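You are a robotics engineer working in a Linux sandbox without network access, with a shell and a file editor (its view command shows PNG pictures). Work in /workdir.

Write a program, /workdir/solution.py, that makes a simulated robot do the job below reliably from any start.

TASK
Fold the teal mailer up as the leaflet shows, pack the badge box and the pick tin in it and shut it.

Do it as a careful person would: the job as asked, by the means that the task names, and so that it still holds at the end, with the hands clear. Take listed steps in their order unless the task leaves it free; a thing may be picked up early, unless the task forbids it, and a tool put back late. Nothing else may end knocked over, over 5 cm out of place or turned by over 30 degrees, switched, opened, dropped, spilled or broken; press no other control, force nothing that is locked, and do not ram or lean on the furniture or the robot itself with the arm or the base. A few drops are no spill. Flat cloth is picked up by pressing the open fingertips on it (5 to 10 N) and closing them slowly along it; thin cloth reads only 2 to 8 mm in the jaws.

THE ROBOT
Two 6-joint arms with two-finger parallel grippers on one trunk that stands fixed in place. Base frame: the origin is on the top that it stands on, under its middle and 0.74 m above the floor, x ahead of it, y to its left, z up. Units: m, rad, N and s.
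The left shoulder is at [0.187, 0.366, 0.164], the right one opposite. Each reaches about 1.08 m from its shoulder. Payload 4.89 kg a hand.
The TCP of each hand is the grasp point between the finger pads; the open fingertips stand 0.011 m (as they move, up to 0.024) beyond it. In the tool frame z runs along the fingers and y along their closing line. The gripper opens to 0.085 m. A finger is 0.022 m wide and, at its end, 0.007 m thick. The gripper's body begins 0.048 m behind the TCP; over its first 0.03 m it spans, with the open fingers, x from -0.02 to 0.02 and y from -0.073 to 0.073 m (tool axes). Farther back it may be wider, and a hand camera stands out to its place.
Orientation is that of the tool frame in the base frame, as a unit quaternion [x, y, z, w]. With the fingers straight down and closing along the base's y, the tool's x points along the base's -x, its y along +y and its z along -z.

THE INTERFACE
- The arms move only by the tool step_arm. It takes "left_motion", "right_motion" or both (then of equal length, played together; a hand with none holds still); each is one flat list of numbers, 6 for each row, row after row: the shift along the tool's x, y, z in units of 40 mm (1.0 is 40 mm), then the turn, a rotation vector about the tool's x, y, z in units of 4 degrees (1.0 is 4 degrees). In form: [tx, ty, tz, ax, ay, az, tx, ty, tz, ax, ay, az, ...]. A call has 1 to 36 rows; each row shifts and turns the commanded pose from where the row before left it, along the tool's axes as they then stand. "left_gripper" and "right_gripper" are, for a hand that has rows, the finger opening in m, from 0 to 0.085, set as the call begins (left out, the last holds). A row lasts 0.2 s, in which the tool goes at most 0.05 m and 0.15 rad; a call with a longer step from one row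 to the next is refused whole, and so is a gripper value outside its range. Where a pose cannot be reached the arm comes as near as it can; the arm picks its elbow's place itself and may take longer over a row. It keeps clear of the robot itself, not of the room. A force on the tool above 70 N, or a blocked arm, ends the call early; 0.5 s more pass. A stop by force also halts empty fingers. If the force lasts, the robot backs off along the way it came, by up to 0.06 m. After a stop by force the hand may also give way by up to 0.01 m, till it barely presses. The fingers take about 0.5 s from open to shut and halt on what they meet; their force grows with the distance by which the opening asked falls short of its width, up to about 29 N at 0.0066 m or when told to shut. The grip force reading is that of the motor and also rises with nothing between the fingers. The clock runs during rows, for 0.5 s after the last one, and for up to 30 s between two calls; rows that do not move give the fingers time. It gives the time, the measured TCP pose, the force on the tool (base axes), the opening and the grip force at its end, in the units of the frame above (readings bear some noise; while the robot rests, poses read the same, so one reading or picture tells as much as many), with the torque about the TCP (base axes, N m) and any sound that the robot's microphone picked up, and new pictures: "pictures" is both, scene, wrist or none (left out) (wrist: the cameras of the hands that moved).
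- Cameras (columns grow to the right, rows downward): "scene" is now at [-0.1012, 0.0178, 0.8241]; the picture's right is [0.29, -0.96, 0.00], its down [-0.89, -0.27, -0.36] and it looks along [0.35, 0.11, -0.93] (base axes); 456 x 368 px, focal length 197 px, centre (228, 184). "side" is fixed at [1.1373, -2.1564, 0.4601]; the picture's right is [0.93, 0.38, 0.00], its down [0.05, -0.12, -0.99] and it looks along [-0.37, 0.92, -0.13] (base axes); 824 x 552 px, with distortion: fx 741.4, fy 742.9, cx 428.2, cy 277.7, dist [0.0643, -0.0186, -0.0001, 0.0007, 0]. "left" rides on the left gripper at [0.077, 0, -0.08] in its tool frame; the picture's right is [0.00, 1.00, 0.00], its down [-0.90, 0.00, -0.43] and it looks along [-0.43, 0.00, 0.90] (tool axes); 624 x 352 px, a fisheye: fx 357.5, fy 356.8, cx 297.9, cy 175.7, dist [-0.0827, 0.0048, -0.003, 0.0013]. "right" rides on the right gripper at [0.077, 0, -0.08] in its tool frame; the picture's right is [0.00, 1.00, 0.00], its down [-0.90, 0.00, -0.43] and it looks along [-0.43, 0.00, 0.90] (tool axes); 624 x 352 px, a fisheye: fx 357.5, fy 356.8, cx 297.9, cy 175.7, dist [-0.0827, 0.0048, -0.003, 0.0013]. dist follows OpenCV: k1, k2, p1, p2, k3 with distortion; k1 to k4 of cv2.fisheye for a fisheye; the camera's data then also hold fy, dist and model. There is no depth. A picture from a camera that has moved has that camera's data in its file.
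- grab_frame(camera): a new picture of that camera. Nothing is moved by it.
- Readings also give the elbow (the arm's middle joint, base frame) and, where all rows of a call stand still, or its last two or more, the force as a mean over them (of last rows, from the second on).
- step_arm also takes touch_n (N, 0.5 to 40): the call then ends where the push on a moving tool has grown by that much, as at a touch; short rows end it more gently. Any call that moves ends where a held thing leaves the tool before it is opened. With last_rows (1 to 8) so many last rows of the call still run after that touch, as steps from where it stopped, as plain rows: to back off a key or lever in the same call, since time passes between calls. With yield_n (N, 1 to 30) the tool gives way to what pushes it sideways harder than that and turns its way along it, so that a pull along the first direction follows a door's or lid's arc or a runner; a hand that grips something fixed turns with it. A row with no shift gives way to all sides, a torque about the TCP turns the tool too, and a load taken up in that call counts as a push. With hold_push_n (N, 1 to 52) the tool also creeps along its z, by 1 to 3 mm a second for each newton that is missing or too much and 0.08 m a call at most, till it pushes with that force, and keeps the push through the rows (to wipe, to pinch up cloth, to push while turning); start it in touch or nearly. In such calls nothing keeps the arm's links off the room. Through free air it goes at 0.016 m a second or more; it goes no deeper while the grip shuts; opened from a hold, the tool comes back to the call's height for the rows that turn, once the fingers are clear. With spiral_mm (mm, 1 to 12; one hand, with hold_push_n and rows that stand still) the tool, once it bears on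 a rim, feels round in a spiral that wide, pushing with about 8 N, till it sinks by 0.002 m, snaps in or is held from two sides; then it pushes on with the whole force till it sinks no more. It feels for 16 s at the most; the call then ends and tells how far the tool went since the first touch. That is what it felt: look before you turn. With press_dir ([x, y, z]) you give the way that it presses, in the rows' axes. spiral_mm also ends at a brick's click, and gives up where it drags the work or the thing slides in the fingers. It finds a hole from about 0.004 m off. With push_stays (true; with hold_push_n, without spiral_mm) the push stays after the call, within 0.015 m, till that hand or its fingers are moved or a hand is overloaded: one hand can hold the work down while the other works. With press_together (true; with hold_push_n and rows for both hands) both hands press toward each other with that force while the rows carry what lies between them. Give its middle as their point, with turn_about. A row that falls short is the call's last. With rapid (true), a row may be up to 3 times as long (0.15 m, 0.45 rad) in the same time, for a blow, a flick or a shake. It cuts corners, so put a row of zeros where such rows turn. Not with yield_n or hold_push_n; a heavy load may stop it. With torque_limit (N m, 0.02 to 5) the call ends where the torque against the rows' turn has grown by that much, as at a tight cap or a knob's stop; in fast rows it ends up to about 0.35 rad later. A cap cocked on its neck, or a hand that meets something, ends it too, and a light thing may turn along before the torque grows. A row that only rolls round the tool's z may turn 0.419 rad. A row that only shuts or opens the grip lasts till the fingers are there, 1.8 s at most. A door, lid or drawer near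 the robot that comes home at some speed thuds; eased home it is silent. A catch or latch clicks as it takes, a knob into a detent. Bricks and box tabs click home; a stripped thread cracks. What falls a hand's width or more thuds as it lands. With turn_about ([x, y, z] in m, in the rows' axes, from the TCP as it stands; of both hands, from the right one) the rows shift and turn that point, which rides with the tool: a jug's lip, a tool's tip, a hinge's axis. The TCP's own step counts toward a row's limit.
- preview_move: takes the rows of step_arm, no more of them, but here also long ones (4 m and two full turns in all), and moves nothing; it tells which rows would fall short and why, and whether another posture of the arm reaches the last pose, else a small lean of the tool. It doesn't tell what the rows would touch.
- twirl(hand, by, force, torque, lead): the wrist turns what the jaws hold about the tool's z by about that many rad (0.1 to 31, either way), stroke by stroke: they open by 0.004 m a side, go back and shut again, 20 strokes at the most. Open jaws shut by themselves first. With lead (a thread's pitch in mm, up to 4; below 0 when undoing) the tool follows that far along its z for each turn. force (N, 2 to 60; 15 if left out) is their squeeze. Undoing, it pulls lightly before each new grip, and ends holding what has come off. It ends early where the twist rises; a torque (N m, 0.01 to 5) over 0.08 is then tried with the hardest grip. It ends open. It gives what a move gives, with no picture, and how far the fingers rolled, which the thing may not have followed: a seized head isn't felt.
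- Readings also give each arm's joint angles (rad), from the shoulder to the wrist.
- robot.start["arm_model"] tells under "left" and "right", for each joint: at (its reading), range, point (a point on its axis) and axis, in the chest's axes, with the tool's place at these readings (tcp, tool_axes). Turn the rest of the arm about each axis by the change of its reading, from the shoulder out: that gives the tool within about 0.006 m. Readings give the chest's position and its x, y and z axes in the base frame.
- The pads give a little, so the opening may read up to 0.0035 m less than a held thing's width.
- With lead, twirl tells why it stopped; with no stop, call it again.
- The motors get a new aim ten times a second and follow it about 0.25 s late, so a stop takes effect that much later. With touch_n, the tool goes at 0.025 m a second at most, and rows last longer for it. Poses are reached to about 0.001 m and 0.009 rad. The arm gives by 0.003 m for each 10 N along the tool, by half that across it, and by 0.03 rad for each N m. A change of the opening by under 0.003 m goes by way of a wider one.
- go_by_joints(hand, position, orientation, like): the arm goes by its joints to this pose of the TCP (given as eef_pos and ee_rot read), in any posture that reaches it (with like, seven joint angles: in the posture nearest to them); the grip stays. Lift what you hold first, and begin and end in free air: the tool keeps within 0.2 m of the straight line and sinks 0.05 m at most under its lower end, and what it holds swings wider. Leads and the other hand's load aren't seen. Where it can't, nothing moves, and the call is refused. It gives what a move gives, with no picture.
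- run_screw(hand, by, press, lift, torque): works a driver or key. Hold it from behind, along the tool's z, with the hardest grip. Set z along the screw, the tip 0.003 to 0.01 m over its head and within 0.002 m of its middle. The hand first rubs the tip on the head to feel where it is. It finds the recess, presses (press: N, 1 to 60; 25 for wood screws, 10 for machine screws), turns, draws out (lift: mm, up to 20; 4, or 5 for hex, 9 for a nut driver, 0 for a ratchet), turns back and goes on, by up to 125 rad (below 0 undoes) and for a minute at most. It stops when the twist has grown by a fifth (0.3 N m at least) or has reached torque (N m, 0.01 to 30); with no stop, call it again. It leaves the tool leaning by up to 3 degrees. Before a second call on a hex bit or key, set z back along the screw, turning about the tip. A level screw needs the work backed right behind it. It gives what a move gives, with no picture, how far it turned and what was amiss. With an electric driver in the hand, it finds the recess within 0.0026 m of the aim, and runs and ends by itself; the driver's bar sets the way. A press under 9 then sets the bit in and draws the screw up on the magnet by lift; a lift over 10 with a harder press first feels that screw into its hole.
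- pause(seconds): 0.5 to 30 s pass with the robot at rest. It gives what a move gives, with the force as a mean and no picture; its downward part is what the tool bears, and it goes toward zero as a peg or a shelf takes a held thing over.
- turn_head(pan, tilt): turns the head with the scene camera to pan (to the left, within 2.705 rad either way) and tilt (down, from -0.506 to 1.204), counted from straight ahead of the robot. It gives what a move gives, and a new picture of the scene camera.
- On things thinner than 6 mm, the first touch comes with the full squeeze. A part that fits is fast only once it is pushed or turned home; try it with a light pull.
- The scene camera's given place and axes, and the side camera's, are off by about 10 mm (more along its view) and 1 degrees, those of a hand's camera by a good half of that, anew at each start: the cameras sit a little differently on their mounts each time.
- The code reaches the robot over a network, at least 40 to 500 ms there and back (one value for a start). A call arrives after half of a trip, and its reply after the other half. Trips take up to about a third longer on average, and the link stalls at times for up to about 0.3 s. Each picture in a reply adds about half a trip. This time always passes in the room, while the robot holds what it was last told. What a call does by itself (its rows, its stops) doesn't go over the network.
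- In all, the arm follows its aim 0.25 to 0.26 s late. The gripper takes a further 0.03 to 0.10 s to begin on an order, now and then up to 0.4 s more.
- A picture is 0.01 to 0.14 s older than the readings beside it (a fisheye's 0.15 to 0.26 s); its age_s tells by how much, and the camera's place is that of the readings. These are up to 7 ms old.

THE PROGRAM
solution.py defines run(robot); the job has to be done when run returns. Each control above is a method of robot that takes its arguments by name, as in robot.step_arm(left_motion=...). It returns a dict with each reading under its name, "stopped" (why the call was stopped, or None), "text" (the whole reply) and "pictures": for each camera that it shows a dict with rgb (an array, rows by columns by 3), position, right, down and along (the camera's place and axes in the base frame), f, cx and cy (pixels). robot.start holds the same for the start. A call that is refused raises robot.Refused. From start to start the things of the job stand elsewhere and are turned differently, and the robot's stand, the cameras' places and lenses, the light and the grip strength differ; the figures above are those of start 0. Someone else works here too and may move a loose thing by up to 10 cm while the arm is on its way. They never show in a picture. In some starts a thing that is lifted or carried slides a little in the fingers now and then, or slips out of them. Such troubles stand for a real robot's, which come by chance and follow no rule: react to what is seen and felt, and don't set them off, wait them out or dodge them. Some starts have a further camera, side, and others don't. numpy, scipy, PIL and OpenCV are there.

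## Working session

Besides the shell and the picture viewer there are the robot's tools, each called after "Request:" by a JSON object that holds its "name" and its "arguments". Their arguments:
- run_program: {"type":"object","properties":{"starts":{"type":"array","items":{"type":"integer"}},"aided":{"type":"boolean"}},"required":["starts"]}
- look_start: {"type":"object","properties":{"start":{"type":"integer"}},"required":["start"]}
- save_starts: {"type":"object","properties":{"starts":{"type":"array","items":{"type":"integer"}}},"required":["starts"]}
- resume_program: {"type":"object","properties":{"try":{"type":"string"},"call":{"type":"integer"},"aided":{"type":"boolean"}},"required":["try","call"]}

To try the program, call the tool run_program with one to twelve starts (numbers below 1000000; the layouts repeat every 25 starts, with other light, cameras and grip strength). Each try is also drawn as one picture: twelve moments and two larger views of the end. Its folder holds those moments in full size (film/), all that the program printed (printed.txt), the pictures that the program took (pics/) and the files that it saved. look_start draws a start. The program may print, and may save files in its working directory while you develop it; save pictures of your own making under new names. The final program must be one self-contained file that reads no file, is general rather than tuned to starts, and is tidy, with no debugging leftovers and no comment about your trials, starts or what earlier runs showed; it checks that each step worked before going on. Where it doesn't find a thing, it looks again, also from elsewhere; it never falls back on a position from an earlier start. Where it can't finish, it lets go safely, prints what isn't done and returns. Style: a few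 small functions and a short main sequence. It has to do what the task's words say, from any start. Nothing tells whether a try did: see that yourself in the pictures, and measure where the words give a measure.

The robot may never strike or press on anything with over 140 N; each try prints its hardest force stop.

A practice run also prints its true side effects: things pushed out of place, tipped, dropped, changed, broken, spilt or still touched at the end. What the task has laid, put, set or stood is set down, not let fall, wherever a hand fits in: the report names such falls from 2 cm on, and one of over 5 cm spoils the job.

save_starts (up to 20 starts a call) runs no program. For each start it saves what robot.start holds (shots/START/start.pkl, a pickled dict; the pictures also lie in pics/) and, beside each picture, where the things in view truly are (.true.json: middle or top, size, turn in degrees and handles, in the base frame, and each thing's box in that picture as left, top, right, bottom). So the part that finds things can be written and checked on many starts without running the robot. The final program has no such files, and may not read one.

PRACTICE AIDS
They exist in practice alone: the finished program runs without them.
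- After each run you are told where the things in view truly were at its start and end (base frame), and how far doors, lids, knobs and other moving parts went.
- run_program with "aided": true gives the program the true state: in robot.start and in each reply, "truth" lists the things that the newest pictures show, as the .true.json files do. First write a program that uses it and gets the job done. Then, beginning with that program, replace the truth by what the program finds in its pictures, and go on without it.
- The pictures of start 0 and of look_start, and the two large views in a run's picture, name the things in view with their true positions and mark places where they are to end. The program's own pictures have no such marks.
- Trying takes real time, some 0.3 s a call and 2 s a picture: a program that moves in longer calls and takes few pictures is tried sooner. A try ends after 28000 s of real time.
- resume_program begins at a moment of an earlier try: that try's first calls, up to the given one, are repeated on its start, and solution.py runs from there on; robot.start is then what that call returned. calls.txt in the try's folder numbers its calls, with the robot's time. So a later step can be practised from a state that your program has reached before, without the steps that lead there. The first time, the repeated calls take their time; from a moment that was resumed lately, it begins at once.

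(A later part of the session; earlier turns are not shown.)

```bash
cd /workdir; cat tmp/mk_a.txt | tail -40; ps aux | grep python | head; wc -l kin.py rig.py model.py moves.py eyes.py table.py plan.py job.py dev.py lab.py solution.py
```

```text
9 OK slides 3 robot 952 cpu 55 | (0.165 -0.057 65) l44 SLIDE(0.224 -0.065 11)<15s>, l18 tuck, l27 back, l9 front, l35 eB+, l16 eF+, l94 SLIDE(0.208 -0.008 125), r18 eB-, r21 eF-, r16 wall-, l95 SLIDE(0.232 -0.006 83)<14s>, l20 wall+, badge:l pack, pick :r(0.140 0.230 156) pack, pick :r pack, l56 wing+, r52 wing-, r49 bend, r30 shut, r44 reopen, r30 shut,
10 OK slides 3 robot 943 cpu 59 | (0.193 -0.048 66) l44 SLIDE(0.224 -0.056 10)<18s>, l17 tuck, l18 back, l7 front, l33 eB+, l17 eF+, l88 SLIDE(0.204 0.007 126), r24 eB-, r22 eF-, r16 wall-, l95 SLIDE(0.221 -0.015 82)<14s>, l18 wall+, badge:l pack, pick :r(0.200 0.320 133) pack, pick :r pack, l55 wing+, r38 wing-, r46 bend, r30 shut, r44 reopen, r30 shut,
17 OK slides 3 robot 939 cpu 52 | (0.173 -0.079 118) l24 SLIDE(0.218 -0.064 125)<12s>, r24 tuck, r17 back, r18 front, r18 eB-, r18 eF-, l116 SLIDE(0.208 -0.030 56), l23 eB+, l26 eF+, l16 wall+, l71 SLIDE(0.217 -0.041 101)<14s>, r21 wall-, badge:l(-0.030 -0.240 171) pack, badge:l pack, pick :r(0.230 0.300 176) pack, pick :r pack, l21 wing+, r26 wing-, r49 bend, r30 shut, r44 reopen, r30 shut,
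0 OK slides 2 robot 909 cpu 53 | (0.263 0.006 72) l44 SLIDE(0.245 0.073 56)<23s>, l17 tuck, l24 back, r41 front, l27 eB+, l18 eF+, l96 SLIDE(0.282 0.130 73)<15s>, r11 eB-, r42 eF-, l16 wall+, r20 wall-, badge:l(0.140 -0.170 145) pack, badge:l pack, pick :l(0.070 0.190 9) pack, pick :r pack, l12 wing+, r22 wing-, r35 bend, r19 shut, r31 reopen, r19 shut,
1 OK slides 3 robot 936 cpu 73 | (0.214 0.048 105) r53 SLIDE(0.240 0.062 56)<25s>, l24 tuck, l14 back, r41 front, l20 eB+, l20 eF+, l94 SLIDE(0.273 0.071 111)<17s>, r26 eB-, r35 eF-, r16 wall-, l115 SLIDE(0.286 0.067 91)<14s>, l15 wall+, badge:l pack, pick :r(0.250 0.280 47) pack, pick :r pack, l35 wing+, r75 wing-, r49 bend, r30 shut, r43 reopen, r30 shut,
3 OK slides 3 robot 941 cpu 66 | (0.221 0.157 71) r34 SLIDE(0.280 0.147 77)<24s>, l31 tuck, l37 back, r28 front, r16 eB-, r46 eF-, l83 SLIDE(0.254 0.116 53)<15s>, l22 eB+, l14 eF+, l16 wall+, l66 SLIDE(0.271 0.086 85)<16s>, r19 wall-, badge:l pack, pick :r(0.290 0.300 78) pack, pick :r pack, l22 wing+, r62 wing-, r49 bend, r30 shut, r41 reopen, r30 shut,
7 OK slides 2 robot 855 cpu 50 | (0.260 -0.001 97) r65 SLIDE(0.254 0.070 58)<22s>, l22 tuck, l23 back, r41 front, l30 eB+, l19 eF+, l88 SLIDE(0.285 0.130 71)<14s>, r10 eB-, r40 eF-, l16 wall+, r18 wall-, badge:l pack, pick :r(0.300 0.360 162) pack, pick :r pack, l19 wing+, r36 wing-, r36 bend, r21 shut, r33 reopen, r24 shut,
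12 OK slides 3 robot 978 cpu 64 | (0.234 -0.022 96) r28 SLIDE(0.256 -0.029 127)<22s>, r28 tuck, r26 back, r23 front, r38 eB-, r19 eF-, l76 SLIDE(0.249 -0.006 61), l24 eB+, l23 eF+, l16 wall+, l76 SLIDE(0.258 0.008 92)<16s>, r13 wall-, badge:l(0.060 -0.220 9) pack, badge:l pack, pick :r(0.290 0.390 75) pack, pick :r pack, l56 wing+, r60 wing-, r49 bend, r30 shut, r44 reopen, r30 shut,
13 OK slides 3 robot 888 cpu 59 | (0.240 -0.003 72) l44 SLIDE(0.245 0.019 49)<21s>, l24 tuck, l10 back, r41 front, l38 eB+, l19 eF+, l112 SLIDE(0.249 -0.003 118), r17 eB-, r24 eF-, r16 wall-, l115 SLIDE(0.256 -0.001 84)<14s>, l26 wall+, badge:l pack, pick :r pack, l57 wing+, r58 wing-, r49 bend, r30 shut, r44 reopen, r30 shut,
15 OK slides 3 robot 933 cpu 61 | (0.203 -0.005 89) r35 SLIDE(0.260 -0.066 122)<24s>, r23 tuck, r23 back, r24 front, r35 eB-, r18 eF-, l76 SLIDE(0.284 -0.131 108)<13s>, l11 eB+, l42 eF+, l16 wall+, r40 wall-, badge:l(0.050 -0.250 44) pack, badge:l pack, pick :r pack, l23 wing+, l76 SLIDE(0.267 -0.106 111), r23 wing-, r49 bend, r30 shut, r44 reopen, r30 shut,
agent     4932  0.0  0.0   4320  2660 ?        S    18:43   0:00 grep python
    53 kin.py
   283 rig.py
    79 model.py
   483 moves.py
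   205 eyes.py
   124 table.py
   151 plan.py
   317 job.py
   123 dev.py
    32 lab.py
     4 solution.py
  1854 total
```

```bash
cd /workdir; cat solution.py; cat lab.py; cat kin.py; cat rig.py
```

```text
import os
os.environ.update(OMP_NUM_THREADS='1',OPENBLAS_NUM_THREADS='1')
exec(open('/workdir/dev.py').read())
def run(robot): dev_run(robot)
import itertools, cv2, time, pickle
from scipy import ndimage
from functools import partial
from contextlib import suppress
for _f in('kin','rig','model','moves','eyes','table','plan','job'): exec(compile(open(f'/workdir/{_f}.py').read(),_f+'.py','exec'))
np.set_printoptions(precision=3,suppress=True,linewidth=200)
_st=pickle.load(open('/workdir/shots/4/start.pkl','rb'))
ARMS={h:Arm(_st['arm_model'][h],np.array(_st['chest position'])) for h in HANDS}
FLAT=dict.fromkeys(CREASES,0)
def fv(v,k=0): return '('+' '.join(f'{x:.{k}f}' for x in v)+')'
def xyy(f): return (*f.origin[:2],f.yaw)
def ff(f): return f'({f.origin[0]:.3f} {f.origin[1]:.3f} {(f.yaw+180)%360-180:.0f})'
def why(move,frame,plans=None):
    for h in HANDS:
        for i,(p,R,gap) in enumerate(move.keys):
            if plans and i not in plans: continue
            A=ARMS[h]; q=A.joints(frame.point(p*1000),frame.R@R); L=capsules(A,q,gap); card=move.standing
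            lim=np.minimum(q-A.range[:,0],A.range[:,1]-q); low=(L[...,2].min(-1)-LINK_RADII)[:,BULKY].min(-1); cd=clear_of(L[:,3:8],LINK_RADII[3:8],frame.point(card[card[:,2]>70]))
            print(h,i,'nan',np.isnan(q).any(1).sum(),'lim',np.degrees(np.nanmin(lim,0)).round(),'jump',np.degrees(np.nanmax(abs(np.diff(q,axis=0)))).round(),'post %.0f own %.0f low %.0f@%d card %.0f'%(1000*np.nanmin(apart(L[:,2:],LINK_RADII[2:],POST,POST_RADII)),1000*np.nanmin(apart(L[:,6:],LINK_RADII[6:],L[:,:3],LINK_RADII[:3])),1000*np.nanmin(low),np.nanargmin(low),1000*np.nanmin(cd)))
EARS=FLAT|{'front':75,'back':75,'lid':3,'tuck':12}|{w+' ear'+m:86 for w in('front','back') for m in'+-'}
def pairs(move,frame,top=3):
    out=[]
    for h in HANDS:
        o=ARMS[opposite(h)]; p,R=move.holds.tcp; qo=o.joints(frame.point(p*1000),frame.R@R); Lo=capsules(o,qo,0); fo=freedom(o,qo,Lo)
        for i,(p,R,gap) in enumerate(move.keys):
            A=ARMS[h]; q=A.joints(frame.point(p*1000),frame.R@R); L=capsules(A,q,gap)
            if freedom(A,q,L).min()<0: continue
            for j in np.flatnonzero(fo>0):
                d=apart(L[:,2:],LINK_RADII[2:],Lo[j,2:],LINK_RADII[2:]); k=d.argmin()
                c=min(((apart(L[k,a:a+1],LINK_RADII[a:a+1],Lo[j,b:b+1],LINK_RADII[b:b+1]),a,b) for a in range(2,13) for b in range(2,13)))
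                out.append((round(1000*d.min()),h,i,'key',k,fv(p[k]*1000),'caps',c[1:],'hold',fv(move.holds.poses[j][0]),fv(move.holds.poses[j][1][:,0],1),fv(-move.holds.poses[j][1][:2,2],2),round(1000*fo[j])))
    for o in sorted(out,reverse=True)[:top]: print(*o)
import numpy as np
from scipy.spatial.transform import Rotation
UP = np.array([0.0, 0.0, 1.0])
def unit(v):
    v = np.asarray(v, float)
    return v / np.linalg.norm(v, axis=-1, keepdims=True)
def dot(a, b):
    return (a * b).sum(-1)
class Arm:
    def __init__(self, model, chest):
        p = np.array(model["point"]) + chest
        axis = np.array(model["axis"])
        self.base = p[0]
        self.flip = np.array([1.0, axis[0][2], 1.0])
        across = unit(axis[1]) * self.flip[1]
        flat = lambda v: np.linalg.norm(v - across * (v @ across))
        self.upper, self.fore = flat(p[3] - p[1]), flat(p[4] - p[3])
        self.offset = (p[5] - p[0]) @ across
        self.link = (p[6] - p[5]) @ unit(axis[5]) * -self.flip[1]
        self.tool = (model["tcp"] + chest - p[5]) @ np.array(model["tool_axes"])[2]
        self.range = np.array(model["range"])[[0, 1, 3, 4, 5, 6]]
        self.widest_pan = np.abs(self.range[0]).min()
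    def joints(self, p, R):
        x, z = R[..., 0] * self.flip, R[..., 2] * self.flip
        w = (p - self.base) * self.flip - self.tool * z
        with np.errstate(invalid="ignore"):
            pan = np.arctan2(w[..., 1], w[..., 0]) - np.arcsin(self.offset / np.hypot(w[..., 0], w[..., 1]))
            f = np.stack([np.cos(pan), np.sin(pan), 0 * pan], -1)
            n = np.cross(UP, f)
            u = unit(np.cross(z, n))
            a, b = dot(w - self.link * u, f), (w - self.link * u)[..., 2]
            elbow = np.arccos((a * a + b * b - self.upper ** 2 - self.fore ** 2) / (2 * self.upper * self.fore))
        lift = np.arctan2(a, b) - np.arctan2(self.fore * np.sin(elbow), self.upper + self.fore * np.cos(elbow))
        pitch = np.arctan2(-u[..., 2], dot(u, f))
        roll = np.arctan2(-dot(x, np.cross(z, u)), -dot(x, u))
        return np.stack([pan, lift, elbow, lift + elbow - pitch, np.arccos(dot(z, n)), roll], -1)
    def chain(self, q):
        c = lambda a: np.cos(a)[..., None]
        s = lambda a: np.sin(a)[..., None]
        pan, lift, elbow, wrist, swing, roll = np.moveaxis(q, -1, 0)
        f = np.stack([np.cos(pan), np.sin(pan), 0 * pan], -1)
        n = np.cross(UP, f)
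        pitch = lift + elbow - wrist
        u = f * c(pitch) - UP * s(pitch)
        z = -(f * s(pitch) + UP * c(pitch)) * s(swing) + n * c(swing)
        x = -u * c(roll) - np.cross(z, u) * s(roll)
        e = self.upper * (f * s(lift) + UP * c(lift))
        w1 = e + self.fore * (f * s(lift + elbow) + UP * c(lift + elbow))
        w2 = w1 + self.offset * n
        w3 = w2 + self.link * u
        pts = np.stack([0 * n, self.offset * n, e + self.offset * n, e, w1, w2, w3, w3 + self.tool * z], -2)
        x, z = x * self.flip, z * self.flip
        return self.base + pts * self.flip, np.stack([x, np.cross(z, x), z], -1)
HANDS = ("left", "right")
LINK_RADII = np.array([70, 65, 58, 63, 48, 51, 51, 45, 40, 20, 12, 12, 25]) / 1000
BERTHS = LINK_RADII + np.array([18, 32, 22, 12, 13, 11, 6, 0, 2, 0, 0, 0, -3]) / 1000
BULKY = [4, 5, 6, 7, 8, 12]
POST = np.array([[[0, 0, 0], [0, 0, 0.22]], [[0, 0, 0.22], [-0.1, 0, 0.8]],
                 [[0, 0, 0.08], [0.05, 0, 0.08]], [[-0.1, 0, 0.78], [-0.1, 0, 0.84]]], float)
POST_RADII = np.array([0.045, 0.039, 0.032, 0.11])
JOINT_PACE = np.array([3.0, 3.0, 2.5, 1.5, 1.2, 1.0])
JOINT_SPREAD = np.array([0.4, 0.25, 0.3, 0.4, 0.2, 0.6])
GIVE, OPEN = 0.0003, 0.085
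WAITING_PANS = np.radians([-70, -140, -25, 5])


class Stuck(Exception):
    """A step cannot be carried out as planned."""


def opposite(hand):
    return HANDS[hand == "left"]


def reach(gap):
    """How far the fingertips stand beyond the TCP at an opening."""
    return np.sqrt(0.0575 ** 2 - (gap / 2 - 0.0055) ** 2) - 0.033


def hand_capsules(p, R, gap):
    """End points of the capsules that enclose the gripper's body, knuckles, fingers and camera."""
    shut = np.array([[(0, 0, -160), (0, 0, -90)], [(0, -43, -68), (0, 43, -68)], [(0, -2, 5), (0, -43, -60)],
                     [(0, 2, 5), (0, 43, -60)], [(30, 0, -120), (80, 0, -95)]]) / 1000
    spread = np.multiply.outer([[0, 0], [-0.14, 0.14], [-0.5, -0.14], [0.5, 0.14], [0, 0]], (0, 1, 0))
    return p[..., None, None, :] + np.einsum("...ij,...cej->...cei", R, shut + np.multiply.outer(gap, spread))


def capsules(arm, q, gap):
    """End points of the capsules that enclose an arm, from its column to its hand camera."""
    P, R = arm.chain(q)
    hand = hand_capsules(P[..., 7, :], R, gap)
    line = np.concatenate([P[..., :1, :] * [1, 1, 0], P[..., :7, :], hand[..., 0, :1, :]], -2)
    return np.concatenate([np.stack([line[..., :-1, :], line[..., 1:, :]], -2), hand], -3)


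def clear_of(links, radii, points):
    """Least distance between a set of capsules and a cloud of points."""
    ends = np.nan_to_num(links).reshape(-1, 3)
    points = points[((points > ends.min(0) - 0.11) & (points < ends.max(0) + 0.11)).all(1)]
    if not len(points):
        return np.ones(links.shape[:-3])
    a, d = links[..., 0, :], links[..., 1, :] - links[..., 0, :]
    along, dd = d @ points.T - dot(d, a)[..., None], dot(d, d)[..., None]
    t = np.clip(along / dd, 0, 1)
    square = dot(points, points) - 2 * a @ points.T + dot(a, a)[..., None] - 2 * t * along + t * t * dd
    return (np.sqrt(np.abs(square.min(-1))) - radii).min(-1)


def apart(a, radii_a, b, radii_b):
    """Least distance between two sets of capsules."""
    p, q = a[..., :, None, 0, :], b[..., None, :, 0, :]
    d, e, r = a[..., :, None, 1, :] - p, b[..., None, :, 1, :] - q, p - q
    dd, ee, de, dr, er = dot(d, d), dot(e, e) + 1e-12, dot(d, e), dot(d, r), dot(e, r)
    s = np.clip((de * er - ee * dr) / (dd * ee - de * de + 1e-12), 0, 1)
    t = np.clip((de * s + er) / ee, 0, 1)
    s = np.clip((de * t - dr) / dd, 0, 1)
    between = np.linalg.norm(r + s[..., None] * d - t[..., None] * e, axis=-1)
    return (between - radii_a[:, None] - radii_b).min((-2, -1))


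def berth(a, b):
    """Room between two arms beyond what the robot itself keeps."""
    return apart(a[..., 2:, :, :], BERTHS[2:], b, BERTHS)


def waiting(arm):
    """Postures in which an arm is drawn up out of the way."""
    pans = np.clip(WAITING_PANS, arm.range[0, 0] + 0.1, arm.range[0, 1] - 0.1)
    return np.array([[pan, *np.radians([-12, 75, 63, 90, 0])] for pan in dict.fromkeys(pans)])


def posed(arm, q):
    points, R = arm.chain(q)
    return points[-1], R


def idle(arm, links):
    """The first waiting pose that leaves another arm's postures enough room, and that room."""
    q = waiting(arm)
    room = berth(links[None], capsules(arm, q, OPEN)[:, None]).min(1)
    best = np.minimum(room, 0.04).argmax()
    return room[best], posed(arm, q[best])


def freedom(arm, q, links):
    """Room left to the joint limits, the head post and the arm's own lower links, in metres."""
    limits = (np.minimum(q - arm.range[:, 0], arm.range[:, 1] - q).min(-1) - 0.04) * 0.2
    bent = np.minimum((np.sin(q[..., 4]) - 0.3) * 0.2, (2.77 - q[..., 2]) * 0.4)
    post = apart(links[..., 2:, :, :], LINK_RADII[2:], POST, POST_RADII)
    own = apart(links[..., 6:, :, :], BERTHS[6:], links[..., :3, :, :], BERTHS[:3])
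    return np.nan_to_num(np.min([limits, bent, post, own], 0), nan=-1.0)


class Rig:
    """Both arms: keeps the commanded poses, plans free moves and sends rows."""

    def __init__(self, robot):
        self.robot, self.last = robot, robot.start
        model, chest = robot.start["arm_model"], np.array(robot.start["chest position"])
        self.arms = {h: Arm(model[h], chest) for h in HANDS}
        self.gap = {h: min(max(robot.start[h + "_finger_gap"], 0.0), OPEN) for h in HANDS}
        self.aim = {h: self.pose(h) for h in HANDS}
        self.things, self.laden, self.clicks = np.zeros((0, 3)), None, 0
        self.random = np.random.default_rng(0)

    def pose(self, hand):
        return np.array(self.last[hand + "_eef_pos"]), Rotation.from_quat(self.last[hand + "_ee_rot"]).as_matrix()

    def force(self, hand):
        return np.array(self.last[hand + "_force"])

    def links(self, hand):
        arm = self.arms[hand]
        return capsules(arm, arm.joints(*self.aim[hand]), self.gap[hand])

    def drawn_up(self, hand):
        return capsules(self.arms[hand], waiting(self.arms[hand])[0], OPEN)

    def pause(self, seconds):
        self.last = self.robot.pause(seconds=seconds)

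    def fence(self, points):
        """Limit the arms' pan so that their shoulders do not swing into tall things."""
        for hand, arm in self.arms.items():
            q = np.tile(arm.joints(*self.aim[hand]), (701, 1))
            q[:, 0] += np.arange(-350, 351) * 0.015
            room = clear_of(capsules(arm, q, 0)[:, 1:2], LINK_RADII[1:2], points)
            free, _ = ndimage.label((room >= min(0.002, room[350] - 0.002)) & (abs(q[:, 0]) < arm.widest_pan))
            arm.range[0] = np.clip(q[free == free[350], 0][[0, -1]] + [-0.08, 0.08], -arm.widest_pan, arm.widest_pan)

    def rows(self, hand, way, step, turn):
        p, R = self.aim[hand]
        rows = []
        for q, Q in way:
            twist = Rotation.from_matrix(R.T @ Q).as_rotvec()
            n = max(1, int(np.ceil(max(np.linalg.norm(q - p) / step, np.linalg.norm(twist) / turn))))
            shift, spin = (q - p) / n, Rotation.from_rotvec(twist / n).as_matrix()
            for _ in range(n):
                row = np.r_[R.T @ shift / 0.04, twist / n / np.radians(4)]
                p, R = p + shift, R @ spin
                rows.append((row, (p, R)))
        return rows

    def follow(self, hand, way, gap=None, step=0.045, turn=0.14, **options):
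        """Lead the TCP through poses. Returns why it was stopped, or None."""
        if gap is not None:
            self.gap[hand] = float(gap)
        rows = self.rows(hand, way, step, turn)
        for i in range(0, len(rows), 36):
            part = rows[i:i + 36]
            motion = {hand + "_motion": [float(v) for row, _ in part for v in row], hand + "_gripper": self.gap[hand]}
            self.last = self.robot.step_arm(**motion, **options)
            self.clicks += self.last["text"].partition("heard:")[2].partition("\n")[0].count("click")
            self.aim[hand] = part[-1][1]
            missed = np.linalg.norm(self.pose(hand)[0] - GIVE * self.force(hand) - self.aim[hand][0]) > 0.02
            if "hold_push_n" in options:
                p, R = self.pose(hand)
                self.aim[hand], missed = (p - GIVE * self.force(hand), R), False
            if self.last["stopped"] or missed:
                self.aim[hand] = self.pose(hand)
                return self.last["stopped"] or "fell short"
        return None

    def wait(self, hand, rows=2, gap=None, **options):
        return self.follow(hand, [self.aim[hand]] * rows, gap, **options)

    def settle(self, hand, within=0.0008):
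        """In free air, take out the difference between the commanded and the measured pose."""
        goal = self.aim[hand]
        for _ in range(2):
            p, R = self.pose(hand)
            if np.linalg.norm(p - goal[0]) < within and np.abs(R - goal[1]).max() < 0.012:
                return
            self.aim[hand] = p, R
            self.follow(hand, [goal])

    def room(self, hand, q, gap, others):
        """Room around the arm, in metres, for each posture in q."""
        arm = self.arms[hand]
        links = capsules(arm, q, gap)
        room = np.minimum(freedom(arm, q, links), berth(links, others))
        room = np.minimum(room, (links[:, 4:, :, 2].min(-1) - LINK_RADII[4:]).min(-1))
        room = np.minimum(room, clear_of(links[:, 2:], LINK_RADII[2:] + 0.005, self.things))
        if hand == self.laden:
            tips = links[:, 10:12, 0]
            room = np.minimum(room, clear_of((0.6 * tips + 0.4 * tips[:, ::-1])[:, None], 0.045, self.things))
        return np.nan_to_num(room, nan=-1.0)

    def route(self, hand, poses, gap, others, margin=0.02):
        """Postures of a clear way between two poses, found by growing a tree of ways from each; or None."""
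        arm = self.arms[hand]
        ends = np.array([arm.joints(*pose) for pose in poses])
        tight = self.room(hand, ends, gap, others)
        if not np.isfinite(ends).all() or tight[1] < -0.012:
            return None
        length = lambda a, b: np.linalg.norm((b - a) * JOINT_PACE, axis=-1)
        line = lambda a, b: np.linspace(a, b, int(length(a, b) / 0.07) + 2)[1:]

        def clear(a, b):
            q = line(a, b)
            need = np.minimum(margin, (tight + 0.02 * length(q[:, None], ends)).min(1) - 0.003)
            return all((self.room(hand, q[i::6], gap, others) >= need[i::6]).all() for i in range(min(6, len(q))))

        trees, lifts = [[[q]] for q in ends], (0, 0.05, 0.11, 0.2)
        for i in range(500):
            side, (p, R) = i % 2, poses[i % 2]
            if i < 2 * len(lifts):
                way, q = trees[side][0], arm.joints(p + UP * lifts[i // 2], R)
            else:
                way = trees[side][self.random.integers(len(trees[side]))]
                pull = (ends[1 - side] - way[-1]) * self.random.uniform(0, 0.5)
                q = way[-1] + self.random.uniform(0.1, 1) * (pull + self.random.normal(0, 1, 6) * JOINT_SPREAD)
            if not np.isfinite(q).all() or not clear(way[-1], q):
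                continue
            trees[side].append(way + [q])
            rest = min(trees[1 - side], key=lambda other: length(other[-1], q))
            if clear(q, rest[-1]):
                corners, out = (way + [q] + rest[::-1])[::1 - 2 * side], []
                while len(corners) > 1:
                    skip = next((k for k in range(len(corners) - 1, 1, -1) if clear(corners[0], corners[k])), 1)
                    out.append(line(corners[0], corners[skip]))
                    corners = corners[skip:]
                return np.vstack(out)
        return None

    def sequence(self, stops, at, seen, margin):
        """Moves of one arm at a time that bring both to their last stop, by way of the others if need be."""
        if all(at[hand] == len(stops[hand]) - 1 for hand in HANDS):
            return []
        links = lambda hand, i: capsules(self.arms[hand], self.arms[hand].joints(*stops[hand][i][0]), stops[hand][i][1])
        for back, (hand, other) in itertools.product(range(1, 5), (HANDS, HANDS[::-1])):
            then, others = at | {hand: len(stops[hand]) - back}, links(other, at[other])
            if then[hand] <= at[hand] or then in seen:
                continue
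            if berth(links(hand, then[hand]), others) < min(margin, berth(links(hand, -1), links(other, -1))):
                continue
            (start, gap), (goal, new_gap) = stops[hand][at[hand]], stops[hand][then[hand]]
            q = self.route(hand, (start, goal), min(gap, new_gap), others, margin)
            if q is not None:
                seen.append(then)
                rest = self.sequence(stops, then, seen, margin)
                if rest is not None:
                    return [(hand, q, goal, new_gap)] + rest
        return None

    def travel(self, hand, postures, goal, gap):
        P, R = self.arms[hand].chain(postures)
        way, (p, Q) = [], self.aim[hand]
        for i in range(len(P) - 1):
            if np.linalg.norm(P[i + 1, -1] - p) > 0.045 or np.trace(Q.T @ R[i + 1]) < 1 + 2 * np.cos(0.14):
                p, Q = P[i, -1], R[i]
                way.append((p, Q))
        why = self.follow(hand, way + [goal], min(gap, self.gap[hand]))
        return why or gap > self.gap[hand] and self.wait(hand, 1, gap)

    def arrange(self, goals):
        """Bring the hands through free air to their goals, each a pose and an opening; one with none waits aside."""
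        for hand, other in (HANDS, HANDS[::-1]):
            if hand not in goals:
                arm, (pose, gap) = self.arms[other], goals[other]
                goals = goals | {hand: (idle(self.arms[hand], capsules(arm, arm.joints(*pose)[None], gap))[1], self.gap[hand])}
        for margin in (0.02, 0.008, 0.002):
            if any(np.linalg.norm(self.links(hand)[3].mean(0) - self.last[hand + "_elbow"]) > 0.2 for hand in HANDS):
                raise Stuck("an arm is not in the posture that was planned")
            stops = {}
            for hand, arm in self.arms.items():
                now, goal = (self.aim[hand], self.gap[hand]), goals[hand]
                there = np.allclose(np.vstack(now[0]), np.vstack(goal[0])) and now[1] == goal[1]
                aside = [(posed(arm, q), now[1]) for q in waiting(arm)[::-1] if q[0] > -2]
                stops[hand] = [now] if there else [now, *aside, goal]
            moves = self.sequence(stops, dict.fromkeys(HANDS, 0), [], margin)
            if moves is not None and not any(self.travel(*move) for move in moves):
                return
            if self.last["stopped"] and self.laden:
                break
        raise Stuck("the arms did not get to their places")
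```

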